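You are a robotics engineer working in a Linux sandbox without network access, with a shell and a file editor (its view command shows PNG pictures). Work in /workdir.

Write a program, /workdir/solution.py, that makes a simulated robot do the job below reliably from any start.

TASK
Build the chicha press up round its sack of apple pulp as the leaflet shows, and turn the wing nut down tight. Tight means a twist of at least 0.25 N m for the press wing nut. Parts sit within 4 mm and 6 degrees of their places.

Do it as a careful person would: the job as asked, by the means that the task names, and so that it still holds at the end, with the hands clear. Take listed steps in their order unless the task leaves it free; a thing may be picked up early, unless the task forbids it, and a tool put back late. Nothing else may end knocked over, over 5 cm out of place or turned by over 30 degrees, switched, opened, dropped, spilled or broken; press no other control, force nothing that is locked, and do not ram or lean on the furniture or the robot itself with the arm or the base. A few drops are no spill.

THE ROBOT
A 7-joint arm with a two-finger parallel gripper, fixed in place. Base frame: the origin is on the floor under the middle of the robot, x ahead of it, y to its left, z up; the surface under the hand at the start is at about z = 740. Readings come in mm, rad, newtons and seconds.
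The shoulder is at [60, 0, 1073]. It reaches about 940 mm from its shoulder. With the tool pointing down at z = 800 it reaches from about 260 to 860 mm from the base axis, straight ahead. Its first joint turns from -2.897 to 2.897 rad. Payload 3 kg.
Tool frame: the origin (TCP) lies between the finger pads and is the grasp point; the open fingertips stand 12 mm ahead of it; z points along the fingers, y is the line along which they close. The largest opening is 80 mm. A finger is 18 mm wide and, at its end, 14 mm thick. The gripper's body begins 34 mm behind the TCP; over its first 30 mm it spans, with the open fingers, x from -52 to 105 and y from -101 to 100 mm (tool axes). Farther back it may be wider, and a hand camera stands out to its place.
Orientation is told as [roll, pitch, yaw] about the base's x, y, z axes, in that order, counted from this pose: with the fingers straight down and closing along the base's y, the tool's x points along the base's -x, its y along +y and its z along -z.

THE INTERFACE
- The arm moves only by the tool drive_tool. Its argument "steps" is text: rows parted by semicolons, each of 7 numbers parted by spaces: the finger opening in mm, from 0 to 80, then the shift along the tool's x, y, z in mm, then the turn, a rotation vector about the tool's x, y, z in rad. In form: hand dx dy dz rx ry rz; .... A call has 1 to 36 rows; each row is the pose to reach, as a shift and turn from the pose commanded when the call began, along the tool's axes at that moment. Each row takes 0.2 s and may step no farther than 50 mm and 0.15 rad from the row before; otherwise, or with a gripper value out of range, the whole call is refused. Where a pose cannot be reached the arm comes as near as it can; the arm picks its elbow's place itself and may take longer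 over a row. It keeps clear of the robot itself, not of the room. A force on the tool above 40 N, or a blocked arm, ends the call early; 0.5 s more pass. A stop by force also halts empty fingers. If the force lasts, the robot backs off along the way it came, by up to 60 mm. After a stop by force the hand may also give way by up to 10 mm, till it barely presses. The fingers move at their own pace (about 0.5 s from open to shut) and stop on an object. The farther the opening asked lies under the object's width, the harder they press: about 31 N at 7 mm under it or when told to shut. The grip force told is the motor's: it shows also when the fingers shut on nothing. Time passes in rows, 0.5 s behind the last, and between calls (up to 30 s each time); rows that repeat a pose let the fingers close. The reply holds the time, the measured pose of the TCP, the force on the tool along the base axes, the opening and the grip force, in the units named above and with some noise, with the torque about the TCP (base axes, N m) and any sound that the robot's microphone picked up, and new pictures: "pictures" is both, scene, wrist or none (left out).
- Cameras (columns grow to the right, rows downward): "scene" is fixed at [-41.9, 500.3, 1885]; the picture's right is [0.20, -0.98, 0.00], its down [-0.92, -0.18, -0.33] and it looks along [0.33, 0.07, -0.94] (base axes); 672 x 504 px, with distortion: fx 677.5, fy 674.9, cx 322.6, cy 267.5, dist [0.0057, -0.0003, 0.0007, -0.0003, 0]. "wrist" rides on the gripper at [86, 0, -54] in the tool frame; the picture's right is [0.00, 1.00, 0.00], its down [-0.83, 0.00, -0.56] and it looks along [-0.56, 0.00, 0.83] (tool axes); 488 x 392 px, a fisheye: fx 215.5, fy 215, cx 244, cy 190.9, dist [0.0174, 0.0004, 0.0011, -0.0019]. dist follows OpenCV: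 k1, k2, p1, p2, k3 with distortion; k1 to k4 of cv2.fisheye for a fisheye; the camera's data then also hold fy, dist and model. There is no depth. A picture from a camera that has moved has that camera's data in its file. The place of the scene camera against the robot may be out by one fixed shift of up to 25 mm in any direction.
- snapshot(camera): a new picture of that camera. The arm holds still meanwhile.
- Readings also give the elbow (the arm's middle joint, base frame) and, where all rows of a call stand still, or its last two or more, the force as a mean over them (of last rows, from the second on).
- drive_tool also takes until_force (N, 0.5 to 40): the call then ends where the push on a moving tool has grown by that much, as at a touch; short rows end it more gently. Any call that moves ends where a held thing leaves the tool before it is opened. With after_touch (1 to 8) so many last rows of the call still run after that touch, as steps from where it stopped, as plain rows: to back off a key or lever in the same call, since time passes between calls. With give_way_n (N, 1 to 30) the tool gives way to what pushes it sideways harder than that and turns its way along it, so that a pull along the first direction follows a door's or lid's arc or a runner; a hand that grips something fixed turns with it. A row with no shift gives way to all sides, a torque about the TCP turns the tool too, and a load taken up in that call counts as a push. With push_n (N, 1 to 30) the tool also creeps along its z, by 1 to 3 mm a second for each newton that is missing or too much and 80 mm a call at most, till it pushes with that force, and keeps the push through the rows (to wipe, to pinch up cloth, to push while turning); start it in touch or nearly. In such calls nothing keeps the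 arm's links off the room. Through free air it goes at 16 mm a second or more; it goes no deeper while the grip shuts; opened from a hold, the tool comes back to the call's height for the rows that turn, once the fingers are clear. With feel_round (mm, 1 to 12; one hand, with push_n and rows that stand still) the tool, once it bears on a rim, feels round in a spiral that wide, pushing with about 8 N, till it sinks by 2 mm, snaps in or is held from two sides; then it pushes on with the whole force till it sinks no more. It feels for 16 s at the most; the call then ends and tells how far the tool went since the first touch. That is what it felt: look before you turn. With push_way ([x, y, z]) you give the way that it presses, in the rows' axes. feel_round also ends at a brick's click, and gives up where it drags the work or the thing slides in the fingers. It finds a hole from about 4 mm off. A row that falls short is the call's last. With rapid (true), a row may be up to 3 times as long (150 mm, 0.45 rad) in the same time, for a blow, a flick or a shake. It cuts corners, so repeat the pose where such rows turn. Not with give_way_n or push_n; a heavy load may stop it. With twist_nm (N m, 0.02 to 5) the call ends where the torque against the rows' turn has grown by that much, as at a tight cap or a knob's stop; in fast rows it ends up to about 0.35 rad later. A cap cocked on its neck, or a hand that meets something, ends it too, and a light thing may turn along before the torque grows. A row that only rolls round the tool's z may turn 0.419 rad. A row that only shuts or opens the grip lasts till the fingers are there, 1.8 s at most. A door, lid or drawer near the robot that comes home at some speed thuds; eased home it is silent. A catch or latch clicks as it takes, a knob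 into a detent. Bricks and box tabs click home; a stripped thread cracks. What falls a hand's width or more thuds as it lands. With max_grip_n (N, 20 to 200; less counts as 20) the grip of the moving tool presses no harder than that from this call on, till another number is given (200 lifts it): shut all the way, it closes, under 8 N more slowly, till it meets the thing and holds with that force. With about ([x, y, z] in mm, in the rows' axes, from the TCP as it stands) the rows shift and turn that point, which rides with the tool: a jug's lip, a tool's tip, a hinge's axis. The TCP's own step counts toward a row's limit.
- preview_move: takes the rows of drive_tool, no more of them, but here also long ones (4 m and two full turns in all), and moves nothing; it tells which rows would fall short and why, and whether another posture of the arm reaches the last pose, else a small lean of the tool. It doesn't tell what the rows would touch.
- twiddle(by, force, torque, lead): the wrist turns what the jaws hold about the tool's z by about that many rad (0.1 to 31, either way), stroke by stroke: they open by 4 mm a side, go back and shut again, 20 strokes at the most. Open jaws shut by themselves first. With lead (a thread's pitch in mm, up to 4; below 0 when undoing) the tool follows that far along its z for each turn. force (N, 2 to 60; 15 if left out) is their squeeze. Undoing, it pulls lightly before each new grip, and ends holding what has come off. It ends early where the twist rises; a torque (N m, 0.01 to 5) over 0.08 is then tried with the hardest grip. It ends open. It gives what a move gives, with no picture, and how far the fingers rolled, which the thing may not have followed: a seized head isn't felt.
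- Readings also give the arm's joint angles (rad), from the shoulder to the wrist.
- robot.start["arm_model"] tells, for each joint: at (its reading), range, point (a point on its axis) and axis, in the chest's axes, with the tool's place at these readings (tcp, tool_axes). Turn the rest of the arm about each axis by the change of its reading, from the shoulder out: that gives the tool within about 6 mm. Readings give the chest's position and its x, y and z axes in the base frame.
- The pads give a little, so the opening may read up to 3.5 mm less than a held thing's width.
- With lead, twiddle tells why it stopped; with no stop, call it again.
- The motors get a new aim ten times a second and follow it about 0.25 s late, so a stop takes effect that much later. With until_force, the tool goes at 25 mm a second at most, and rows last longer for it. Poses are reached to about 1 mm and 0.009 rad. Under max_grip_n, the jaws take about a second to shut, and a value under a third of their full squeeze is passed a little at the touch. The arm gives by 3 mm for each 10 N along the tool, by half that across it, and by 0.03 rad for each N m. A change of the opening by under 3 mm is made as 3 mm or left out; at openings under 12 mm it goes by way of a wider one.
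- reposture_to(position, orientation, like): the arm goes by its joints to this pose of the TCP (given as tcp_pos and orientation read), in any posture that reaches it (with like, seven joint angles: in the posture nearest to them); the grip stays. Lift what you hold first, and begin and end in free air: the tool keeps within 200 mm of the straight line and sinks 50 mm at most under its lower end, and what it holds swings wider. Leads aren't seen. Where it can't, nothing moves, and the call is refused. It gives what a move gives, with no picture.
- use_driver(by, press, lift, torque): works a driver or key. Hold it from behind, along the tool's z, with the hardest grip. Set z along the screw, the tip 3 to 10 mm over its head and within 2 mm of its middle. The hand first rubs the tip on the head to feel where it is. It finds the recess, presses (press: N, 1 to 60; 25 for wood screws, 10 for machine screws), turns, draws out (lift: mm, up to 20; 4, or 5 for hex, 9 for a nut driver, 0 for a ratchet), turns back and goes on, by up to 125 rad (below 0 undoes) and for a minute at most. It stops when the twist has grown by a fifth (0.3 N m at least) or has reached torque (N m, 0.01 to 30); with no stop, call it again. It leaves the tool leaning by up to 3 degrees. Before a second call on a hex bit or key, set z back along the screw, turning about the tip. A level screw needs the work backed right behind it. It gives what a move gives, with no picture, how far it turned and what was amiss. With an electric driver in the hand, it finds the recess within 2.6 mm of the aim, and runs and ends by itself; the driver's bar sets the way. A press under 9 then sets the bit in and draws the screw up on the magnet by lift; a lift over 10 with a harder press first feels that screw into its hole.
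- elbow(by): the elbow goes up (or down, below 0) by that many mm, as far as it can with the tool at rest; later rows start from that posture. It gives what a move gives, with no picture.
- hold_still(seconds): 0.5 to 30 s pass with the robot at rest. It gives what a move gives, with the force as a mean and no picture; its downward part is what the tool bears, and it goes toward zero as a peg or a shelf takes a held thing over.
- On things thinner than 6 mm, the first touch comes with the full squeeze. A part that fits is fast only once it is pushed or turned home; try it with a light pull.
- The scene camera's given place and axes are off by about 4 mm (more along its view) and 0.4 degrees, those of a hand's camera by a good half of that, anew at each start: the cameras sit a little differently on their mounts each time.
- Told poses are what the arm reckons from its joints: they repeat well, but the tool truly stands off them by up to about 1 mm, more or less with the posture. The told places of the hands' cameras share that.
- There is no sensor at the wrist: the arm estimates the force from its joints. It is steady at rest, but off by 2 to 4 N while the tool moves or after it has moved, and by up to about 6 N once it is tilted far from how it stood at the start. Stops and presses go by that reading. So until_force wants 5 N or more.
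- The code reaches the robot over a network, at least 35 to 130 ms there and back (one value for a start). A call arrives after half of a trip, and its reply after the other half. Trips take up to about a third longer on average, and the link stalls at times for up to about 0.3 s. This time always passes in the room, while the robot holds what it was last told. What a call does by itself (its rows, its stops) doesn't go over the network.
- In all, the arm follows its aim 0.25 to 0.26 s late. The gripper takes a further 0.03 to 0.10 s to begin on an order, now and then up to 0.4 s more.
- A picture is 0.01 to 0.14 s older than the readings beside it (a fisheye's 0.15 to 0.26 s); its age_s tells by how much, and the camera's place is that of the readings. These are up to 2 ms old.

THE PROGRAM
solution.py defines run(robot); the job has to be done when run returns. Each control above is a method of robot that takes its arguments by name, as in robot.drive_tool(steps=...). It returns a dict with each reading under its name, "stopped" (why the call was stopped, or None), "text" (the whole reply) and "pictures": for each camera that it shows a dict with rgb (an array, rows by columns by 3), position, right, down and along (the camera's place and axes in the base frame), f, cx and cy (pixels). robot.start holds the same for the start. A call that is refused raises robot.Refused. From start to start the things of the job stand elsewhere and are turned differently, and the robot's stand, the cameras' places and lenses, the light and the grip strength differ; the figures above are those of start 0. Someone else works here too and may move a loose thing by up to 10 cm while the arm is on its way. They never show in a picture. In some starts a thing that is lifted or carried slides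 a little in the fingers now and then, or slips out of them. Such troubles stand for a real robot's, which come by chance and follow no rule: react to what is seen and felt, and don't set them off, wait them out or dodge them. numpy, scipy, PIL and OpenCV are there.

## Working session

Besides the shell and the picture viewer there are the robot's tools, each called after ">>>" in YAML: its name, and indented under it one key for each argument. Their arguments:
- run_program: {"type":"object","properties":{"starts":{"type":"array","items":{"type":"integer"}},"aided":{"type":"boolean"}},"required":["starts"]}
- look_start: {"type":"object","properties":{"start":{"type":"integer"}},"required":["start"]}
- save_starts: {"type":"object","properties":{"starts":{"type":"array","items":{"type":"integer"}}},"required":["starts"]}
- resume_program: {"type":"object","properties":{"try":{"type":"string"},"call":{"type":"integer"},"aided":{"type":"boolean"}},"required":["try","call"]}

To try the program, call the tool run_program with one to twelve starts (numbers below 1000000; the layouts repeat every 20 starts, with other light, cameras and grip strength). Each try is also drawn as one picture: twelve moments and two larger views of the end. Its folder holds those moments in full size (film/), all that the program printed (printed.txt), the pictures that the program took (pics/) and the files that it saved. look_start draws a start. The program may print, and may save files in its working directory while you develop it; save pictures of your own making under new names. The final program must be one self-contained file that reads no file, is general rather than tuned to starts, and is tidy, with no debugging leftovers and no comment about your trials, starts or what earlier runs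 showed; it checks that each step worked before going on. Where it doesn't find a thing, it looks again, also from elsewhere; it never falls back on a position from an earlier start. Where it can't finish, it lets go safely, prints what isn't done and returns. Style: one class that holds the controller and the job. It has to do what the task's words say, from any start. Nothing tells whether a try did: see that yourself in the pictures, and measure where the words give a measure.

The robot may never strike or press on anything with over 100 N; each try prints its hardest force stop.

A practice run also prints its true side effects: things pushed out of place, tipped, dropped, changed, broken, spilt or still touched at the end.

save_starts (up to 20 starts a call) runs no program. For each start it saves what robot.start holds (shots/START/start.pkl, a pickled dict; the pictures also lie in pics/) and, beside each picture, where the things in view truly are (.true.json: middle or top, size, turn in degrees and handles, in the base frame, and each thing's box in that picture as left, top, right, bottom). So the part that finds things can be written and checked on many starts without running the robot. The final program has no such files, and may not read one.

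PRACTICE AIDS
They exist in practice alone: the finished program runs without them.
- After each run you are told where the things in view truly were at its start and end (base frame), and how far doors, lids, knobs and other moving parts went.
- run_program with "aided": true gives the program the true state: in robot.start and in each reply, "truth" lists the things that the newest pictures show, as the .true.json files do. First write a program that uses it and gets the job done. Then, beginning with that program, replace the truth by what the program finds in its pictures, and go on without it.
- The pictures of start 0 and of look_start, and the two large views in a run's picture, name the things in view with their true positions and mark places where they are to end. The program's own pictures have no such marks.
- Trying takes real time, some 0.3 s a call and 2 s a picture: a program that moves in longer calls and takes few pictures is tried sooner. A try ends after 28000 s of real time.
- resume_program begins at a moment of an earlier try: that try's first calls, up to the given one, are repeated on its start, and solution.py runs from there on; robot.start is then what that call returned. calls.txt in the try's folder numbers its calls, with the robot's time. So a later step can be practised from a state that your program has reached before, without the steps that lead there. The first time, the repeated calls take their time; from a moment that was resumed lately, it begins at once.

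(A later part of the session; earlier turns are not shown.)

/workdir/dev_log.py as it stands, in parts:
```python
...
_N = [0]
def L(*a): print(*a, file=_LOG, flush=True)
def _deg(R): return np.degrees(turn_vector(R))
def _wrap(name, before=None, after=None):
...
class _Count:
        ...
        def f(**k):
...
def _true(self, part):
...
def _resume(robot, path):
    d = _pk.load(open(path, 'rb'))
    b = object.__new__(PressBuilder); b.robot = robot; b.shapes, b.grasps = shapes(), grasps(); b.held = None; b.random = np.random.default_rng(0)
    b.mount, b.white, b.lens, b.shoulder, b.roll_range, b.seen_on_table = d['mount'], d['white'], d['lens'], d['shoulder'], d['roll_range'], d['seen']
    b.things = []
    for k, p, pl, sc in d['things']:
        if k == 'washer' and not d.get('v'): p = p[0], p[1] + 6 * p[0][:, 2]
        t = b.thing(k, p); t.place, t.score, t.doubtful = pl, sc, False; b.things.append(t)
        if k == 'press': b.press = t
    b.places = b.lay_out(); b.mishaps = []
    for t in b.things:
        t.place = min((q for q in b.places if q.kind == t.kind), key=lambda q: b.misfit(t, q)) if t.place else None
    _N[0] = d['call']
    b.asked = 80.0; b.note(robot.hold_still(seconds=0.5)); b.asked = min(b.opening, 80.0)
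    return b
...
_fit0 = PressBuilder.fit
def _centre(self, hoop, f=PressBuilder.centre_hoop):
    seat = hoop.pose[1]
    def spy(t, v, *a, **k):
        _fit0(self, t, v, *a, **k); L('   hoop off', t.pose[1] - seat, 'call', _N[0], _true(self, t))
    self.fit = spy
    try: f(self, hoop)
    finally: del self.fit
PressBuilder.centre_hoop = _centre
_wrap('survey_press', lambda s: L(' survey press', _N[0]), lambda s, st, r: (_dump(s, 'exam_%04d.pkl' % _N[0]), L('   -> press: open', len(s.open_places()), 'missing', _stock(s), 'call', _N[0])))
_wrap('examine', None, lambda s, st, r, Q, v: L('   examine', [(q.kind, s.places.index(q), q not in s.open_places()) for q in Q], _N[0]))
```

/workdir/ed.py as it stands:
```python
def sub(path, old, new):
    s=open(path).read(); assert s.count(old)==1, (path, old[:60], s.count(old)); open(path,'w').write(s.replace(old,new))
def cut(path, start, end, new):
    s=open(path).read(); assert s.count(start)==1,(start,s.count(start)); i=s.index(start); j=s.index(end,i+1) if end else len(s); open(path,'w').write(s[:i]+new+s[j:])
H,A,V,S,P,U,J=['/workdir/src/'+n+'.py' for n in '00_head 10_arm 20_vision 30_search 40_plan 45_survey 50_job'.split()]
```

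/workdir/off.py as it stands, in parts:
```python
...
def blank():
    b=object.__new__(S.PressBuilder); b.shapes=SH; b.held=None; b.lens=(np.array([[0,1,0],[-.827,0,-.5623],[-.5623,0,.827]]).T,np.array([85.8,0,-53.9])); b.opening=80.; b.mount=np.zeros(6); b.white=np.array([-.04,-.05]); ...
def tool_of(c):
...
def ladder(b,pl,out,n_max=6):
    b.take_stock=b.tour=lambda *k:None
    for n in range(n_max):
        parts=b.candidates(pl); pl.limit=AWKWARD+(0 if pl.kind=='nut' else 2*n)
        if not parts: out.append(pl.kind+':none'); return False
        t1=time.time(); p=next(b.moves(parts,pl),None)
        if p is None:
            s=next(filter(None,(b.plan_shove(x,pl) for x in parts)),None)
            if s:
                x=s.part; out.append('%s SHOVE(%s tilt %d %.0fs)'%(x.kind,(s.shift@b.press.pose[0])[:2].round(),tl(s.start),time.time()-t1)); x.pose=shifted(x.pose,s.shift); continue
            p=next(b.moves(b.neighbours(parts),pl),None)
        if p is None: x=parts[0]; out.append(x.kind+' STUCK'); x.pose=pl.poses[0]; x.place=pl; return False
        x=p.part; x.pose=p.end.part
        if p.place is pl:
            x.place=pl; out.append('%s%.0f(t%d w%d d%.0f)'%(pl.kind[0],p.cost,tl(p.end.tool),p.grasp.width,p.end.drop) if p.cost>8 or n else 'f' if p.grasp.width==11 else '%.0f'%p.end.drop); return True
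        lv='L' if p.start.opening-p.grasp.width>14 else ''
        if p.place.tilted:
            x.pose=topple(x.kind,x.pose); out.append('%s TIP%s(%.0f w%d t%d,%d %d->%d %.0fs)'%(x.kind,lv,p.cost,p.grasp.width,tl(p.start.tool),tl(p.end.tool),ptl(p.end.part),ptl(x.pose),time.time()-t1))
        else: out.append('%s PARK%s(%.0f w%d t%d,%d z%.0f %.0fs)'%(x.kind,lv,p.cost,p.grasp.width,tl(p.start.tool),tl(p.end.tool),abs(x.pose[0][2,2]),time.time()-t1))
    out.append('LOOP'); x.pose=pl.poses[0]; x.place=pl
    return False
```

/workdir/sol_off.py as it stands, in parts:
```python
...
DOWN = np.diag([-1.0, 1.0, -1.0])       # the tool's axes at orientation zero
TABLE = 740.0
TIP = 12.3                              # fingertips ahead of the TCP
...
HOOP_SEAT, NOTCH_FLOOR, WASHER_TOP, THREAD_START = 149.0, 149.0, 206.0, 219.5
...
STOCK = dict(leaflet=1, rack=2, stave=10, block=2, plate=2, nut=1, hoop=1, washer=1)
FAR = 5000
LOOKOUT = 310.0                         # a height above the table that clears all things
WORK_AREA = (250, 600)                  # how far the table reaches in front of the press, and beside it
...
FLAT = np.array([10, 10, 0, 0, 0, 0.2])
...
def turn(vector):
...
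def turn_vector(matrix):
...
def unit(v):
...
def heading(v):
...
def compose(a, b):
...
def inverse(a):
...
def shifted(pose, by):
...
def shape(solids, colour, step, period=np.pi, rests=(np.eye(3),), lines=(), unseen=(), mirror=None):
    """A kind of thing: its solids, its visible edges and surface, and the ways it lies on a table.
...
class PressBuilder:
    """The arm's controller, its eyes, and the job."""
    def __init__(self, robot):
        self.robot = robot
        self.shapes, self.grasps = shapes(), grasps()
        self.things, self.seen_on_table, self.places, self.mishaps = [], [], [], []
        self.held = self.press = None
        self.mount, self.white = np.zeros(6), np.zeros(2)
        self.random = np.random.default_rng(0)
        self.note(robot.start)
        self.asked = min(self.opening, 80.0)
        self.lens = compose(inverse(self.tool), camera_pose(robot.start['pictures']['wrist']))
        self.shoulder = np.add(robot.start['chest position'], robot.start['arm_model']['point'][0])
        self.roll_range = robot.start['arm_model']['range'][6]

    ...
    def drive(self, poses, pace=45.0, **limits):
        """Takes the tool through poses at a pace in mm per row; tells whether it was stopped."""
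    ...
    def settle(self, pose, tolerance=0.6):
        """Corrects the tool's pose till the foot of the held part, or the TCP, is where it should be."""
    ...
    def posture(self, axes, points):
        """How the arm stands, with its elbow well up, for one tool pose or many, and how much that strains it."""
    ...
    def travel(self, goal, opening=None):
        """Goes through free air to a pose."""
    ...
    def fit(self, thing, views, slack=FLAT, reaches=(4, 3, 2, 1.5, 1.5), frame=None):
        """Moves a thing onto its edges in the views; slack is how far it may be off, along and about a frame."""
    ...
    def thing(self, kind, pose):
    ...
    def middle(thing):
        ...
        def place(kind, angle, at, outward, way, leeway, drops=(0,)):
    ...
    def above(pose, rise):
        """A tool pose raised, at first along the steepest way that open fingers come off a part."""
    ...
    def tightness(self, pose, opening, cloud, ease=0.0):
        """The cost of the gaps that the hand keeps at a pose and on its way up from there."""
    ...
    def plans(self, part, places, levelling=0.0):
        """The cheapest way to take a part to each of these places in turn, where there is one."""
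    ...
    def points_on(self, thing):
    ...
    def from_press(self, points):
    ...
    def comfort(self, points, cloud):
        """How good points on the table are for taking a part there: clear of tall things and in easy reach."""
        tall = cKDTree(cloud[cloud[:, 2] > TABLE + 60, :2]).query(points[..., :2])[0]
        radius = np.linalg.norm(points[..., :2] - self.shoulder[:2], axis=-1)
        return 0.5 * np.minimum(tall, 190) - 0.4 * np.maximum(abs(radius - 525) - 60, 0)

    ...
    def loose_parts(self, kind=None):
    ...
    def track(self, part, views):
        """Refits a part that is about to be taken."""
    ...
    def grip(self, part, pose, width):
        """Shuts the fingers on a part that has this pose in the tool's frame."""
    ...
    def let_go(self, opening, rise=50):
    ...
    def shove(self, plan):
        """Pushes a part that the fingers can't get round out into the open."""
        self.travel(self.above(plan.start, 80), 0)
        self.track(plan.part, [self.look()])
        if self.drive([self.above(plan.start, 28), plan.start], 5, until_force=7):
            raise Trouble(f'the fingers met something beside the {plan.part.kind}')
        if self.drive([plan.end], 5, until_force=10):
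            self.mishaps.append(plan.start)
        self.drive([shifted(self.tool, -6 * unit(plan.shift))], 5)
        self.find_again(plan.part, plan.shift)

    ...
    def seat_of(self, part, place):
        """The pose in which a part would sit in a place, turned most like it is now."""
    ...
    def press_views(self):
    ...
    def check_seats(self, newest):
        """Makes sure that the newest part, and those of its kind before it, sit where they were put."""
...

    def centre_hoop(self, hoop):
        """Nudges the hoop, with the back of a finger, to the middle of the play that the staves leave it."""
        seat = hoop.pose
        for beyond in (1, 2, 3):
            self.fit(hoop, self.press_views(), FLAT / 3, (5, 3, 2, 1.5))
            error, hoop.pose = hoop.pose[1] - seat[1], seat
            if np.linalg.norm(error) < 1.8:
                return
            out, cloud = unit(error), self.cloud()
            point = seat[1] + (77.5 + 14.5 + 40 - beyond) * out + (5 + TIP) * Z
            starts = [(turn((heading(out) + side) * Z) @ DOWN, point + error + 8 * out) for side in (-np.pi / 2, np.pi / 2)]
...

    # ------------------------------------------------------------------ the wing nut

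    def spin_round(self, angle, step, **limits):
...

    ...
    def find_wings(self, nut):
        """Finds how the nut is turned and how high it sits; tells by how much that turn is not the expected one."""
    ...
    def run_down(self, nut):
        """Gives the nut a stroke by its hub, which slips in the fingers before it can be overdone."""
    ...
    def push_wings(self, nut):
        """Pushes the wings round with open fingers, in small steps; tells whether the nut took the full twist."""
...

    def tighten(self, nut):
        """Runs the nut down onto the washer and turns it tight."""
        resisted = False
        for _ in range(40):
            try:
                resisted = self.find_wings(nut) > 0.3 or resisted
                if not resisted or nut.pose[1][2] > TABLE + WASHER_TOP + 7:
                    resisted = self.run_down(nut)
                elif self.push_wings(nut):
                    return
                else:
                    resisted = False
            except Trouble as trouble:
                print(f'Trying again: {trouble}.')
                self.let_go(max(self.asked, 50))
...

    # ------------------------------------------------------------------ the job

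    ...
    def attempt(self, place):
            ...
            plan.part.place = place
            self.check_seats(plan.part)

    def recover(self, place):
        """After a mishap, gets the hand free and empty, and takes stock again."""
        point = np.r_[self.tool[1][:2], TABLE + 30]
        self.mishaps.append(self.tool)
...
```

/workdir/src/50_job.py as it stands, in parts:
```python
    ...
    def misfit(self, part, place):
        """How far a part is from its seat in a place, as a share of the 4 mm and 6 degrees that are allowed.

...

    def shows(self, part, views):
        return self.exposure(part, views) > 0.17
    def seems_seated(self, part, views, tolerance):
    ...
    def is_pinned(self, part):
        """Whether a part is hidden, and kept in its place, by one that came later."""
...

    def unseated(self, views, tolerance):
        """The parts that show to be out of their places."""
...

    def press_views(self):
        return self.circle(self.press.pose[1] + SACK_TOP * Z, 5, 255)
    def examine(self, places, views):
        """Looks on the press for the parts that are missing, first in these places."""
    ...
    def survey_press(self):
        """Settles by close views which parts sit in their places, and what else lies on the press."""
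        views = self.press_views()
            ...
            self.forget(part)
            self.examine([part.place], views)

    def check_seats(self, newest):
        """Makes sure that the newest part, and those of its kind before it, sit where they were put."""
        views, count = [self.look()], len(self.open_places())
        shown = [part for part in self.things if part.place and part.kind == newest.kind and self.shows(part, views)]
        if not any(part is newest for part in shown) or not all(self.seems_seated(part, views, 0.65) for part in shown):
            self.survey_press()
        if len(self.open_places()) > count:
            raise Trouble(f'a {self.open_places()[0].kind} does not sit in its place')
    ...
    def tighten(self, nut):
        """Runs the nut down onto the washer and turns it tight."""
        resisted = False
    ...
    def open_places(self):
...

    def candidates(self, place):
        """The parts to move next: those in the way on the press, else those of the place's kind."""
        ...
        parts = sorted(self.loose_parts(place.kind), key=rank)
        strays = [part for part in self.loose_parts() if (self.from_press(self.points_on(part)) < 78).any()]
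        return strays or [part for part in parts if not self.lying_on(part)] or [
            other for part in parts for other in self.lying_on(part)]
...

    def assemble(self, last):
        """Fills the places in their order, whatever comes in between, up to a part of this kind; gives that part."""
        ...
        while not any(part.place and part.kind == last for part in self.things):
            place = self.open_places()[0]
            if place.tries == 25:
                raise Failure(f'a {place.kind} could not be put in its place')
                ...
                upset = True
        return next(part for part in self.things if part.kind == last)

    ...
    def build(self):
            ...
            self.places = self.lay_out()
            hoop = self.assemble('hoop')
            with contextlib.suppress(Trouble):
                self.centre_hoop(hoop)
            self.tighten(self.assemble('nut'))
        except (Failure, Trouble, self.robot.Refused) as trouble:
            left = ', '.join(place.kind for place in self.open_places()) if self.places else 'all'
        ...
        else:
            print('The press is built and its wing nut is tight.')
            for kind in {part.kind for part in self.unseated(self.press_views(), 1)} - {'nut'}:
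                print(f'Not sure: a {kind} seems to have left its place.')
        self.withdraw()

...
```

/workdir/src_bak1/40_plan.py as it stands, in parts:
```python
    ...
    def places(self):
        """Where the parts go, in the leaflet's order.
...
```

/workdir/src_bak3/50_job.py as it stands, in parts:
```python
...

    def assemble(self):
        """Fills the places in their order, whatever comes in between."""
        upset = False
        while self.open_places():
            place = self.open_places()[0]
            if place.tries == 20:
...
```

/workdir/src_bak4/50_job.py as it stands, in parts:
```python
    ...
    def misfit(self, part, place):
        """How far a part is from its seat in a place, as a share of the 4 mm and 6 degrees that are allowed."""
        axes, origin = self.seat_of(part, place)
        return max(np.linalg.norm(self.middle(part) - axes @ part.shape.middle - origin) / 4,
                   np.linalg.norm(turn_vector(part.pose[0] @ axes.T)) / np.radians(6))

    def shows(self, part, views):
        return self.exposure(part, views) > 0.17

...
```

```bash
cd /workdir && export OMP_NUM_THREADS=1 OPENBLAS_NUM_THREADS=1 && cat o1.txt | tail -1; cat > p2.py <<'E'
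from ed import *
sub(P,'''        """How good points on the table are for taking a part there: clear of tall things and in easy reach."""''',
'''        """How good points on the table are for taking a part there: clear of tall things and of nooks, and in easy reach."""''')
sub(P,'''        return 0.5 * np.minimum(tall, 190) - 0.4 * np.maximum(abs(radius - 525) - 60, 0)''',
'''        nooks = sum(np.maximum(60 - np.linalg.norm((points - nook)[..., :2], axis=-1), 0) for nook in self.nooks)
        return 0.5 * (np.minimum(tall, 190) - nooks) - 0.4 * np.maximum(abs(radius - 525) - 60, 0)''')
sub(A,'self.things, self.seen_on_table, self.places, self.mishaps = [], [], [], []','''self.things, self.seen_on_table, self.places = [], [], []
        self.mishaps, self.nooks = [], []       # tool poses where things went wrong, and spots where no grasp was found''')
sub(J,'''        self.travel(self.above(plan.start, 80), 0)
        self.track(plan.part''','''        self.nooks.append(self.middle(plan.part))
        self.travel(self.above(plan.start, 80), 0)
        self.track(plan.part''')
cut(J,'    def centre_hoop(self, hoop):','    # ------------------------------------------------------------------ the wing nut','''    def centre(self, part):
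        """Measures from all sides how far a part sits off the middle of its play, and moves it there."""
        seat = part.pose
        for beyond in (1, 2, 3):
            try:
                self.fit(part, self.press_views(), FLAT / 3, (5, 3, 2, 1.5))
                error = self.middle(part) - seat[0] @ part.shape.middle - seat[1]
                if np.linalg.norm(error) < 1.8 and np.linalg.norm(turn_vector(part.pose[0] @ seat[0].T)) < 0.06:
                    return
                if part.kind == 'hoop':
                    self.nudge_hoop(part, unit(error), np.linalg.norm(error) + beyond)
                else:
                    self.shift_home(part)
            finally:
                part.pose = seat

    def nudge_hoop(self, hoop, out, distance):
        """Pushes the hoop's wall inward with the back of a finger."""
        point, cloud = hoop.pose[1] + (77.5 + 14.5 + 40) * out + (5 + TIP) * Z, self.cloud()
        starts = [(turn((heading(out) + side) * Z) @ DOWN, point + 8 * out) for side in (-np.pi / 2, np.pi / 2)]
        start = min(starts, key=lambda pose: self.posture(*pose).strain + self.tightness(pose, 80, cloud))
        self.travel(self.above(start, 40), 80)
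        if not self.drive([start, start], 5, until_force=7):
            self.drive([(start[0], point - distance * out)] * 2, 2, until_force=12)
        self.drive([start, self.above(start, 40)], 10)

    def shift_home(self, part):
        """Grips a part that sits a little off its place, and moves it there."""
        plan = next(self.plans(part, [part.place]), None)
        if plan is None:
            return
        start, part.pose = plan.start.tool, plan.start.part
        home = compose(self.seat_of(part, part.place), plan.grasp.pose)
        self.travel(self.above(start, 50), plan.start.opening)
        if not self.drive([self.above(start, 28), start, start], 5, until_force=7):
            self.settle(start)
            self.grip(part, inverse(plan.grasp.pose), plan.grasp.width)
            self.drive([shifted(start, 1.5 * Z), shifted(home, 1.5 * Z), home, home], 2, until_force=10)
        self.let_go(plan.start.opening)

''')
sub(J,'''            self.check_seats(plan.part)

''','''            self.check_seats(plan.part)
            if place.kind in ('hoop', 'plate', 'block'):
                self.centre(next(part for part in self.things if part.place is place))

''')
cut(J,'    def tighten(self, nut):','    # ------------------------------------------------------------------ the job','''    def tighten(self, nut):
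        """Runs the nut down till strokes stall with it on the washer, and then turns it tight."""
        stalls = 0
        for _ in range(40):
            try:
                resisted = self.run_down(nut)
                stalls = stalls + 1 if self.find_wings(nut) > 0.3 or resisted else 0
                if stalls and nut.pose[1][2] < TABLE + WASHER_TOP + min(2 + 2 * stalls, 7):
                    if self.push_wings(nut):
                        return
                    self.find_wings(nut)
            except Trouble as trouble:
                pass
''')
E
grep -n "wings off" runs/027_start83/log.txt runs/027_start72/log.txt runs/027_start85/log.txt runs/027_start61/log.txt; sed -n 264,300p runs/027_start83/log.txt | cut -c1-170
```

```text
   uck_2_25.pkl stave SHOVE([   2. -110.] tilt 12 33s) stave SHOVE([ 17. -58.] tilt 7 24s) stave PARK(2 w11 t0,0 z0 1s) stave PARK(9 w11 t29,59 z1 3s) s5(t7 w32 d13) 63s
runs/027_start83/log.txt:248:  wings off 0.03 z 219.3 -> 220.3 yaw -0.591
runs/027_start83/log.txt:251:  wings off 0.06 z 219.5 -> 218.3 yaw 2.650
runs/027_start83/log.txt:254:  wings off 0.02 z 217.3 -> 216.9 yaw -0.566
runs/027_start83/log.txt:257:  wings off 0.01 z 215.9 -> 216.5 yaw 2.604
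runs/027_start83/log.txt:260:  wings off 0.00 z 215.5 -> 215.2 yaw -0.545
runs/027_start83/log.txt:263:  wings off 0.00 z 213.9 -> 214.0 yaw 2.613
runs/027_start83/log.txt:266:  wings off 0.01 z 213.0 -> 213.2 yaw -0.531
runs/027_start83/log.txt:269:  wings off 0.00 z 212.1 -> 212.9 yaw 2.608
runs/027_start83/log.txt:272:  wings off 0.00 z 212.0 -> 211.2 yaw -0.525
runs/027_start83/log.txt:275:  wings off 0.00 z 210.3 -> 210.3 yaw 2.601
runs/027_start83/log.txt:278:  wings off 0.01 z 209.4 -> 209.7 yaw -0.514
runs/027_start83/log.txt:281:  wings off 0.00 z 208.8 -> 208.6 yaw 2.612
runs/027_start83/log.txt:285:  wings off 0.13 z 208.1 -> 208.8 yaw 1.303
runs/027_start72/log.txt:237:  wings off 0.02 z 218.9 -> 220.3 yaw -0.129
runs/027_start72/log.txt:240:  wings off 0.06 z 219.1 -> 217.6 yaw 3.096
runs/027_start72/log.txt:243:  wings off 0.01 z 216.6 -> 216.8 yaw -0.126
runs/027_start72/log.txt:246:  wings off 0.00 z 215.8 -> 216.4 yaw 3.027
runs/027_start72/log.txt:249:  wings off 0.01 z 215.6 -> 215.7 yaw -0.113
runs/027_start72/log.txt:252:  wings off 0.00 z 215.1 -> 214.5 yaw 3.033
runs/027_start72/log.txt:255:  wings off 0.00 z 213.2 -> 213.8 yaw -0.103
runs/027_start72/log.txt:258:  wings off 0.00 z 212.9 -> 212.6 yaw 3.031
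runs/027_start72/log.txt:261:  wings off 0.00 z 211.8 -> 211.3 yaw -0.112
runs/027_start72/log.txt:264:  wings off 0.00 z 210.2 -> 211.0 yaw 3.031
runs/027_start72/log.txt:267:  wings off 0.02 z 210.0 -> 210.4 yaw -0.098
runs/027_start72/log.txt:270:  wings off 0.01 z 209.6 -> 208.8 yaw 3.012
runs/027_start72/log.txt:274:  wings off 0.00 z 208.3 -> 208.6 yaw 1.630
runs/027_start85/log.txt:236:  wings off 0.01 z 218.5 -> 218.9 yaw -0.052
runs/027_start85/log.txt:239:  wings off 0.01 z 218.1 -> 217.9 yaw 3.060
runs/027_start85/log.txt:242:  wings off 0.01 z 216.8 -> 216.4 yaw -0.073
runs/027_start85/log.txt:245:  wings off 0.00 z 215.5 -> 215.5 yaw 3.047
runs/027_start85/log.txt:248:  wings off 0.01 z 214.7 -> 214.4 yaw -0.113
runs/027_start85/log.txt:251:  wings off 0.01 z 213.4 -> 213.0 yaw 3.044
runs/027_start85/log.txt:254:  wings off 0.02 z 212.1 -> 212.1 yaw -0.130
runs/027_start85/log.txt:257:  wings off 0.01 z 211.3 -> 211.5 yaw 3.042
runs/027_start85/log.txt:260:  wings off 0.00 z 210.8 -> 210.4 yaw -0.114
runs/027_start85/log.txt:263:  wings off 0.00 z 209.5 -> 209.3 yaw 3.041
runs/027_start85/log.txt:266:  wings off 0.00 z 208.4 -> 208.7 yaw -0.113
runs/027_start85/log.txt:269:  wings off 0.00 z 207.8 -> 207.7 yaw 3.041
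runs/027_start85/log.txt:273:  wings off 0.03 z 207.2 -> 207.5 yaw 1.642
runs/027_start61/log.txt:207:  wings off 0.00 z 218.8 -> 218.6 yaw -0.613
runs/027_start61/log.txt:210:  wings off 0.00 z 217.4 -> 217.8 yaw 2.538
runs/027_start61/log.txt:214:  wings off 0.01 z 217.8 -> 218.2 yaw 2.191
runs/027_start61/log.txt:217:  wings off 0.01 z 217.2 -> 217.1 yaw -0.637
runs/027_start61/log.txt:220:  wings off 0.00 z 216.2 -> 215.2 yaw 2.519
runs/027_start61/log.txt:223:  wings off 0.00 z 214.5 -> 214.6 yaw -0.633
runs/027_start61/log.txt:226:  wings off 0.00 z 213.8 -> 213.2 yaw 2.498
runs/027_start61/log.txt:229:  wings off 0.02 z 211.9 -> 212.5 yaw -0.608
runs/027_start61/log.txt:232:  wings off 0.02 z 211.4 -> 212.0 yaw 2.493
runs/027_start61/log.txt:235:  wings off 0.00 z 210.7 -> 210.7 yaw -0.642
runs/027_start61/log.txt:238:  wings off 0.01 z 209.2 -> 209.4 yaw 2.512
runs/027_start61/log.txt:241:  wings off 0.00 z 208.5 -> 209.6 yaw -0.645
runs/027_start61/log.txt:244:  wings off 0.00 z 208.8 -> 207.8 yaw 2.497
runs/027_start61/log.txt:248:  wings off 0.06 z 207.4 -> 208.1 yaw 1.170
  nut spin 3.14 False call 517 t 1061.6 z 231.4 yaw -0.527 q7 1.01 F [-2.9, -3.2, 5.8] T [-0.02, 0.14, 0.01] w 36.0
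   open 50 at [480.8 220.1 971.4] F [-2.9, -3.2, 5.8] call 517
  wings off 0.01 z 213.0 -> 213.2 yaw -0.531
  nut spin 3.14 False call 525 t 1082.1 z 229.7 yaw -0.534 q7 1.02 F [-5.4, -5.6, 7.7] T [-0.1, 0.11, 0.02] w 36.0
   open 50 at [480.4 220.5 969.7] F [-5.4, -5.6, 7.7] call 525
  wings off 0.00 z 212.1 -> 212.9 yaw 2.608
  nut spin 3.13 False call 533 t 1103.2 z 230.1 yaw -0.525 q7 1.01 F [-2.9, -0.6, 5.1] T [-0.27, -0.02, -0.05] w 36.0
   open 50 at [480.2 220.3 970.1] F [-2.9, -0.6, 5.1] call 533
  wings off 0.00 z 212.0 -> 211.2 yaw -0.525
  nut spin 3.15 False call 541 t 1123.6 z 228.4 yaw -0.538 q7 1.03 F [-3.2, -0.4, 6.4] T [-0.43, 0.28, -0.08] w 36.0
   open 50 at [480.7 220.3 968.4] F [-3.2, -0.4, 6.4] call 541
  wings off 0.00 z 210.3 -> 210.3 yaw 2.601
  nut spin 3.12 False call 550 t 1145.2 z 227.4 yaw -0.517 q7 1.00 F [-2.4, -4.0, 6.3] T [-0.37, 0.14, 0.01] w 36.0
   open 50 at [480.4 220.5 967.4] F [-2.4, -4.0, 6.3] call 550
  wings off 0.01 z 209.4 -> 209.7 yaw -0.514
  nut spin 3.15 False call 558 t 1165.7 z 227.2 yaw -0.526 q7 1.01 F [-1.4, -2.8, 6.9] T [-0.23, 0.3, 0.11] w 36.0
   open 50 at [480.3 220.3 967.2] F [-1.4, -2.8, 6.9] call 558
  wings off 0.00 z 208.8 -> 208.6 yaw 2.612
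     call 567 drive_tool stopped in row 14: the torque grew by the amount asked; the commanded  [] F [2.1, 1.6, 1.3]
  nut spin 3.15 True call 567 t 1184.7 z 226.4 yaw 1.182 q7 -0.69 F [2.1, 1.6, 1.3] T [-0.13, 0.29, -0.28] w 35.5
   open 50 at [481.  221.1 966.4] F [2.1, 1.6, 1.3] call 567
  wings off 0.13 z 208.1 -> 208.8 yaw 1.303
  nut spin 0.04 False call 576 t 1199.2 z 226.6 yaw -2.824 q7 -2.95 F [-0.9, 1.4, 1.1] T [-0.18, -0.14, -0.1] w 69.5
  nut spin 0.04 False call 577 t 1200.3 z 226.5 yaw -2.864 q7 -2.91 F [-1.3, 1.2, 0.8] T [-0.12, -0.14, -0.07] w 69.5
  nut spin 0.04 False call 578 t 1201.3 z 226.6 yaw -2.910 q7 -2.87 F [0.1, 1.2, 0.4] T [-0.15, -0.07, 0.01] w 69.5
  nut spin 0.04 False call 579 t 1202.3 z 226.5 yaw -2.951 q7 -2.82 F [1.1, 1.5, 0.1] T [-0.23, 0.0, -0.04] w 69.5
  nut spin 0.04 False call 580 t 1203.4 z 226.5 yaw -2.988 q7 -2.79 F [0.4, 1.4, 0.4] T [-0.29, 0.07, -0.05] w 69.5
  nut spin 0.04 False call 581 t 1204.4 z 226.5 yaw -3.018 q7 -2.76 F [0.1, 2.3, 0.3] T [-0.3, -0.06, 0.35] w 69.8
  nut spin 0.04 False call 582 t 1205.4 z 226.5 yaw -3.051 q7 -2.72 F [0.4, 1.3, 1.0] T [-0.18, 0.01, 0.51] w 69.8
  nut spin 0.04 False call 583 t 1206.5 z 226.5 yaw -3.091 q7 -2.68 F [0.3, 1.1, 1.9] T [-0.19, 0.0, 0.6] w 70.0
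  nut spin 0.04 False call 584 t 1207.5 z 226.5 yaw -3.126 q7 -2.65 F [1.3, 1.7, 2.2] T [-0.31, 0.08, 0.7] w 70.0
  nut spin 0.04 False call 585 t 1208.5 z 226.5 yaw 3.124 q7 -2.62 F [0.3, 1.9, 1.7] T [-0.3, 0.0, 0.7] w 70.0
  nut spin 0.04 False call 586 t 1209.6 z 226.5 yaw 3.084 q7 -2.58 F [-0.5, 0.7, 2.4] T [-0.15, -0.1, 0.89] w 70.5
  nut spin 0.04 False call 587 t 1210.6 z 226.5 yaw 3.046 q7 -2.54 F [-0.6, 1.2, 1.2] T [-0.09, -0.1, 1.01] w 70.5
  nut spin -0.15 False call 588 t 1212.0 z 226.4 yaw -3.121 q7 -2.66 F [-0.1, 2.1, 1.2] T [-0.26, 0.03, -0.08] w 69.5
   open 70 at [480.7 220.6 966.4] F [-0.1, 2.1, 1.2] call 588
TIGHT 590 1214.3
```

```bash
cd /workdir && export OMP_NUM_THREADS=1 OPENBLAS_NUM_THREADS=1 && cat o1.txt | tail -1; cat > p2.py <<'E'
from ed import *
sub(P,'''        """How good points on the table are for taking a part there: clear of tall things and in easy reach."""''',
'''        """How good points on the table are for taking a part there: in easy reach, and clear of tall things and nooks."""''')
sub(P,'''        return 0.5 * np.minimum(tall, 190) - 0.4 * np.maximum(abs(radius - 525) - 60, 0)''',
'''        nooks = sum(np.maximum(60 - np.linalg.norm((points - nook)[..., :2], axis=-1), 0) for nook in self.nooks)
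        return 0.5 * (np.minimum(tall, 190) - nooks) - 0.4 * np.maximum(abs(radius - 525) - 60, 0)''')
sub(A,'self.things, self.seen_on_table, self.places, self.mishaps = [], [], [], []','''self.things, self.seen_on_table, self.places = [], [], []
        self.mishaps = []               # tool poses at which something went wrong
        self.nooks = []                 # spots from which a part had to be pushed''')
sub(J,'''        self.travel(self.above(plan.start, 80), 0)
        self.track(plan.part''','''        self.nooks.append(self.middle(plan.part))
        self.travel(self.above(plan.start, 80), 0)
        self.track(plan.part''')
sub(H,'''FAR = 5000
''','''PLAY = dict(hoop=2.8, plate=1.5, block=1.5)     # by this factor a part may be farther off sideways till it is centred
FAR = 5000
''')
cut(J,'''        """How far a part is from its seat in a place, as a share''','    def shows(self','''        """How far a part is from its seat in a place, as a share of the 4 mm and 6 degrees that are allowed."""
        axes, origin = self.seat_of(part, place)
        play = PLAY.get(part.kind, 1)
        error = (self.middle(part) - axes @ part.shape.middle - origin) / (play, play, 1.25)
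        return max(np.linalg.norm(error) / 4, np.linalg.norm(turn_vector(part.pose[0] @ axes.T)) / np.radians(6))

''')
cut(J,'    def unseated(self, views, tolerance):','    def press_views(self','''    def placed_parts(self, views):
        """The parts on the press that these views can tell about."""
        return [part for part in self.things if part.place and not self.is_pinned(part) and self.shows(part, views)]

    def unseated(self, views, tolerance):
        return [part for part in self.placed_parts(views) if not self.seems_seated(part, views, tolerance)]

''')
sub(J,'''        """Settles by close views which parts sit in their places, and what else lies on the press."""''','''        """Settles by close views which parts sit in their places and what else lies on the press; centres the former."""''')
sub(J,'''            self.examine([part.place], views)

''','''            self.examine([part.place], views)
        for beyond in (1, 2, 3):
            if self.strays() or not [part for part in self.placed_parts(views) if self.centre(part, views, beyond)]:
                break
            views = self.press_views()

''')
cut(J,'''        shown = [part for part in self.things if part.place and part.kind == newest.kind''','        if len(self.open_places()) > count','''        shown = [part for part in self.placed_parts(views) if part.kind == newest.kind]
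        if (newest.kind in PLAY or not any(part is newest for part in shown)
                or not all(self.seems_seated(part, views, 0.65) for part in shown)):
            self.survey_press()
''')
cut(J,'    def centre_hoop(self, hoop):','    # ------------------------------------------------------------------ the wing nut','''    def centre(self, part, views, beyond):
        """Moves a part to the middle of the play that its place leaves it; tells whether that was needed."""
        if part.kind not in PLAY:
            return False
        seat, middle = part.pose, self.middle(part)
        self.fit(part, views, FLAT / 3, (7, 5, 3, 2, 1.5))
        error = self.middle(part) - middle
        needed = np.linalg.norm(error) > 2.1 or np.linalg.norm(turn_vector(part.pose[0] @ seat[0].T)) > 0.06
        with contextlib.suppress(Trouble):
            if needed and part.kind == 'hoop':
                self.nudge_hoop(part, unit(error), np.linalg.norm(error) + beyond)
            elif needed:
                self.shift_home(part)
        part.pose = seat
        return needed

    def nudge_hoop(self, hoop, out, distance):
        """Pushes the hoop's wall inward with the back of a finger."""
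        point, cloud = hoop.pose[1] + (77.5 + 14.5 + 40) * out + (5 + TIP) * Z, self.cloud()
        starts = [(turn((heading(out) + side) * Z) @ DOWN, point + 8 * out) for side in (-np.pi / 2, np.pi / 2)]
        costs = [self.posture(*start).strain + self.tightness(start, 80, cloud) for start in starts]
        if np.isfinite(min(costs)):
            start = starts[np.argmin(costs)]
            self.travel(self.above(start, 40), 80)
            if not self.drive([start, start], 5, until_force=7):
                self.drive([(start[0], point - distance * out)] * 2, 2, until_force=12)
            self.drive([start, self.above(start, 40)], 10)

    def shift_home(self, part):
        """Grips a part that sits a little off its place, and moves it there."""
        plan = next(self.plans(part, [part.place]), None)
        if plan is None:
            return
        start, part.pose = plan.start.tool, plan.start.part
        home = compose(self.seat_of(part, part.place), plan.grasp.pose)
        self.travel(self.above(start, 50), plan.start.opening)
        try:
            if not self.drive([self.above(start, 28), start, start], 5, until_force=7):
                self.settle(start)
                self.grip(part, inverse(plan.grasp.pose), plan.grasp.width)
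                self.drive([shifted(start, 1.5 * Z), shifted(home, 1.5 * Z), home, home], 2, until_force=10)
        finally:
            self.let_go(plan.start.opening)

''')
cut(J,'        """Runs the nut down onto the washer and turns it tight."""','            except Trouble as trouble:\n                print(f\'Trying again: {trouble}.\')\n                self.let_go','''        """Runs the nut down till its strokes stall on the washer, and then turns it tight."""
        stalls, resisted = 0, False
        for _ in range(40):
            try:
                stalls = stalls + 1 if self.find_wings(nut) > 0.3 or resisted else 0
                if stalls and nut.pose[1][2] < TABLE + WASHER_TOP + min(3 + 1.5 * stalls, 7.5):
                    if self.push_wings(nut):
                        return
                    self.find_wings(nut)
                resisted = self.run_down(nut)
''')
sub(J,'''    def candidates(self, place):''','''    def strays(self):
        """The loose parts that lie on the press and in the way."""
        return [part for part in self.loose_parts() if (self.from_press(self.points_on(part)) < 78).any()]

    def candidates(self, place):''')
sub(J,'''        strays = [part for part in self.loose_parts() if (self.from_press(self.points_on(part)) < 78).any()]
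        return strays or [part''','''        return self.strays() or [part''')
cut(J,'    def assemble(self, last):','            place = self.open_places()[0]\n            if place.tries','''    def assemble(self):
        """Fills the places in their order, whatever comes in between, till the nut is on its thread; gives the nut."""
        upset = False
        while self.places[-1] in self.open_places():
''')
sub(J,'return next(part for part in self.things if part.kind == last)','return next(part for part in self.things if part.place is self.places[-1])')
sub(J,'''            hoop = self.assemble('hoop')
            with contextlib.suppress(Trouble):
                self.centre_hoop(hoop)
            self.tighten(self.assemble('nut'))
''','''            self.tighten(self.assemble())
''')
sub(J,'''            print('The press is built and its wing nut is tight.')
            for kind in {part.kind for part in self.unseated(self.press_views(), 1)} - {'nut'}:
                print(f'Not sure: a {kind} seems to have left its place.')
''','''            amiss = {thing.kind for thing in self.open_places() + self.unseated(self.press_views(), 1)} - {'nut'}
            print('The wing nut is tight.', f'Not in place: {", ".join(amiss)}.' if amiss else 'All parts are in place.')
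''')
sub('off.py','b.mishaps=[];','b.mishaps=[]; b.nooks=[];')
sub('off.py',"x.pose=shifted(x.pose,s.shift); continue","b.nooks.append(b.middle(x)); x.pose=shifted(x.pose,s.shift); continue")
sub('dev_log.py','b.mishaps = []','b.mishaps = []; b.nooks = []')
cut('dev_log.py','def _centre(self, hoop',"_wrap('survey_press', lambda s: L(' survey",'''def _centre(self, part, views, beyond, f=PressBuilder.centre):
    mid = self.middle(part); R = part.pose[0]
    def spy(t, v, *a, **k):
        _fit0(self, t, v, *a, **k); L('   centre', t.kind, beyond, 'off', self.middle(t) - mid, '%.1f deg' % _deg(t.pose[0] @ R.T)[2], 'call', _N[0], _true(self, t))
    self.fit = spy
    try: return f(self, part, views, beyond)
    finally: del self.fit
PressBuilder.centre = _centre
_wrap('shift_home', lambda s, p: L('   SHIFT', p.kind, _N[0]), lambda s, st, r, p: L('   shifted', _N[0]))
_wrap('nudge_hoop', lambda s, p, *a: L('   NUDGE', _N[0]), lambda s, st, r, *a: L('   nudged', _N[0]))
''')
E
python3 p2.py; cat o1.txt o2.txt; sed -n '/def assemble/,$p' src/50_job.py
```

```text
   uck_2_25.pkl stave SHOVE([   2. -110.] tilt 12 33s) stave SHOVE([ 17. -58.] tilt 7 24s) stave PARK(2 w11 t0,0 z0 1s) stave PARK(9 w11 t29,59 z1 3s) s5(t7 w32 d13) 63s
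   60 stave SHOVE([ 0. 30.] tilt 24 34s) stave SHOVE([ 21. -21.] tilt 31 43s) stave SHOVE([-15.  58.] tilt 7 25s) stave PARK(11 w32 t30,59 z1 4s) s5(t8 w32 d13) 111s
   uck_1_47.pkl nut SHOVE([ 10. -28.] tilt 15 72s) nut SHOVE([ 10. -28.] tilt 19 68s) nut PARK(17 w36 t10,10 z1 3s) n0(t0 w36 d0) 143s
   uck_1_68.pkl nut SHOVE([ 58. -55.] tilt 14 59s) nut SHOVE([110.   4.] tilt 21 48s) nut SHOVE([110.   4.] tilt 26 18s) n0(t0 w36 d0) 125s
   uck_2_25.pkl stave SHOVE([   2. -110.] tilt 12 33s) stave SHOVE([ 17. -58.] tilt 7 24s) stave PARK(2 w11 t0,0 z0 1s) stave PARK(9 w11 t29,59 z1 3s) s5(t7 w32 d13) 63s
!! uck_1_35.pkl stave SHOVE([ 53. -28.] tilt 17 20s) stave SHOVE([40.  2.] tilt 31 25s) stave SHOVE([-30.  -1.] tilt 14 10s) stave SHOVE([30.  1.] tilt 18 17s) stave SHOVE([-30.  -1.] tilt 14 11s) stave SHOVE([30.  1.] tilt 33 21s) LOOP 104s
   uck_1_54.pkl nut SHOVE([ 40. 102.] tilt 11 54s) nut TIP(19 w13 t30,19 39->0 0s) n0(t0 w36 d0) 55s
   uck_2_17.pkl washer SHOVE([  3. -30.] tilt 28 58s) w7(t10 w56 d0) 62s
   uck_2_33.pkl nut SHOVE([ 13. -27.] tilt 15 61s) nut TIP(21 w36 t44,48 89->90 2s) nut PARK(23 w13 t42,48 z1 0s) n0(t0 w36 d0) 63s
    def assemble(self):
        """Fills the places in their order, whatever comes in between, till the nut is on its thread; gives the nut."""
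        upset = False
        while self.places[-1] in self.open_places():
            place = self.open_places()[0]
            if place.tries == 25:
                raise Failure(f'a {place.kind} could not be put in its place')
            place.limit = AWKWARD + (0 if place.kind == 'nut' else 2 * place.tries)
            place.tries += 1
            try:
                (self.recover if upset else self.attempt)(place)
                upset = False
            except (Trouble, self.robot.Refused) as trouble:
                print(f'Trying again: {trouble}.')
                upset = True
        return next(part for part in self.things if part.place is self.places[-1])

    def withdraw(self):
        """Sets down what is still held, and takes the hand clear."""
        if self.held and self.still_holds():
            with contextlib.suppress(Trouble):
                self.back_off()
                self.set_aside(self.open_places()[0])
        if self.held:
            self.drive([shifted(self.tool, (TABLE - self.tool[1][2]) * Z)], 5, until_force=7)
            self.let_go(self.opening + 10)
        if self.tool[1][2] < TABLE + LOOKOUT - 5:
            self.back_off()

    def build(self):
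        try:
            views = self.locate_press() + self.tour(0.5)
            self.calibrate(views)
            self.take_stock(views)
            self.places = self.lay_out()
            self.tighten(self.assemble())
        except (Failure, Trouble, self.robot.Refused) as trouble:
            left = ', '.join(place.kind for place in self.open_places()) if self.places else 'all'
            print(f'Giving up: {trouble}.\nNot done: the wing nut is not tight. Parts not in place: {left or "none"}.')
        else:
            amiss = {thing.kind for thing in self.open_places() + self.unseated(self.press_views(), 1)} - {'nut'}
            print('The wing nut is tight.', f'Not in place: {", ".join(amiss)}.' if amiss else 'All parts are in place.')
        self.withdraw()


def run(robot):
    PressBuilder(robot).build()
```

```bash
cd /workdir && grep -A4 "call [0-9]* drive_tool stopped in row [0-9]*: the held thing left" runs/*/log.txt | grep "held thing left the tool; the commanded pose is \|RECOVER" | grep -v '!!' | cut -c1-170; cat o1.txt | tail -1
```

```text
runs/022_start53/log.txt:     call 59 drive_tool stopped in row 5: the held thing left the tool; the commanded pose is  [] F [-1.2, -2.9, -0.1]
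runs/022_start53/log.txt-RECOVER held True 0.0 at [640.7  17.8 897.7] call 59
runs/022_start53/log.txt:     call 377 drive_tool stopped in row 4: the held thing left the tool; the commanded pose is  ['heard: thud'] F [0.6, -1.7, 0.2]
runs/022_start53/log.txt-RECOVER held True 0.0 at [351.   51.5 958.1] call 377
runs/022_start56/log.txt:     call 319 drive_tool stopped in row 21: the held thing left the tool; the commanded pose is ['heard: thud'] F [0.9, -2.0, -1.9]
runs/022_start56/log.txt-RECOVER held True 0.0 at [ 423.6   15.  1036.7] call 319
runs/023_start65/log.txt:     call 498 drive_tool stopped in row 21: the held thing left the tool; the commanded pose is [] F [0.5, -1.9, 0.2]
runs/023_start65/log.txt-  trouble: the arm did not get to its goal (stopped in row 21: the held thing left the tool; the commanded pose is now the measured one)
runs/023_start65/log.txt-RECOVER held True 0.0 at [572.3 210.3 836. ] call 498
runs/023_start68/log.txt:     call 352 drive_tool stopped in row 5: the held thing left the tool; the commanded pose is  [] F [-2.2, 0.7, 0.0]
runs/024_start40/log.txt:     call 262 drive_tool stopped in row 6: the held thing left the tool; the commanded pose is  [] F [-0.8, 0.2, -1.7]
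runs/024_start40/log.txt-RECOVER held True 0.0 at [563.9 385.6 879.7] call 262
runs/024_start46/log.txt:     call 179 drive_tool stopped in row 4: the held thing left the tool; the commanded pose is  [] F [-2.0, 0.3, -0.1]
runs/024_start46/log.txt-RECOVER held True 0.0 at [463.7 397.6 887.6] call 179
runs/024_start48/log.txt:     call 496 drive_tool stopped in row 4: the held thing left the tool; the commanded pose is  [] F [0.4, -2.2, 0.4]
runs/024_start48/log.txt-RECOVER held True 24.2 at [297.8 396.2 807.3] call 496
runs/024_start51/log.txt:     call 408 drive_tool stopped in row 2: the held thing left the tool; the commanded pose is  [] F [-1.8, -1.9, 1.4]
runs/025_start52/log.txt:     call 90 drive_tool stopped in row 4: the held thing left the tool; the commanded pose is  [] F [0.6, 1.5, 0.5]
runs/025_start52/log.txt-RECOVER held True 0.0 at [231.3 453.  890.4] call 90
runs/025_start52/log.txt:     call 251 drive_tool stopped in row 5: the held thing left the tool; the commanded pose is  [] F [0.8, 0.5, 0.8]
runs/025_start52/log.txt-RECOVER held True 0.0 at [ 23.5 524.3 906.6] call 251
runs/025_start55/log.txt:     call 121 drive_tool stopped in row 5: the held thing left the tool; the commanded pose is  [] F [-2.3, -1.2, -2.0]
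runs/025_start55/log.txt-RECOVER held True 0.0 at [281.  328.1 906.4] call 121
runs/025_start55/log.txt:     call 257 drive_tool stopped in row 4: the held thing left the tool; the commanded pose is  [] F [-2.8, 0.9, 0.8]
runs/025_start55/log.txt-RECOVER held True 0.0 at [352.4 703.7 904.9] call 257
runs/025_start55/log.txt:     call 365 drive_tool stopped in row 8: the held thing left the tool; the commanded pose is  ['heard: thud, thud'] F [-2.5, -1.6, -1.3]
runs/025_start55/log.txt-RECOVER held True 0.0 at [ 411.7  243.8 1014.5] call 365
runs/027_start60/log.txt:     call 110 drive_tool stopped in row 4: the held thing left the tool; the commanded pose is  [] F [-2.2, 1.0, -0.7]
runs/027_start60/log.txt-RECOVER held True 0.0 at [367.8 690.3 905.7] call 110
runs/027_start60/log.txt:     call 187 drive_tool stopped in row 4: the held thing left the tool; the commanded pose is  [] F [-1.1, 1.8, -1.1]
runs/027_start60/log.txt-RECOVER held True 0.0 at [270.  798.7 891.5] call 187
runs/027_start67/log.txt:     call 152 drive_tool stopped in row 7: the held thing left the tool; the commanded pose is  ['heard: thud'] F [-0.4, -0.2, -1.5]
runs/027_start67/log.txt-RECOVER held True 0.0 at [ 545.1  397.2 1014. ] call 152
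runs/027_start69/log.txt:     call 256 drive_tool stopped in row 12: the held thing left the tool; the commanded pose is ['heard: thud'] F [-0.4, 0.6, -1.1]
runs/027_start69/log.txt-RECOVER held True 0.0 at [ 240.3 -510.7 1031.5] call 256
runs/027_start83/log.txt:     call 177 drive_tool stopped in row 4: the held thing left the tool; the commanded pose is  [] F [0.6, 1.9, -0.6]
runs/027_start83/log.txt-RECOVER held True 0.0 at [406.7 566.9 887.5] call 177
runs/027_start88/log.txt:     call 112 drive_tool stopped in row 8: the held thing left the tool; the commanded pose is  ['heard: thud'] F [-0.9, 0.7, -1.7]
runs/027_start88/log.txt-RECOVER held True 0.0 at [ 317.6  421.3 1065.7] call 112
   uck_2_25.pkl stave SHOVE([   2. -110.] tilt 12 33s) stave SHOVE([ 17. -58.] tilt 7 24s) stave PARK(2 w11 t0,0 z0 1s) stave PARK(9 w11 t29,59 z1 3s) s5(t7 w32 d13) 63s
```

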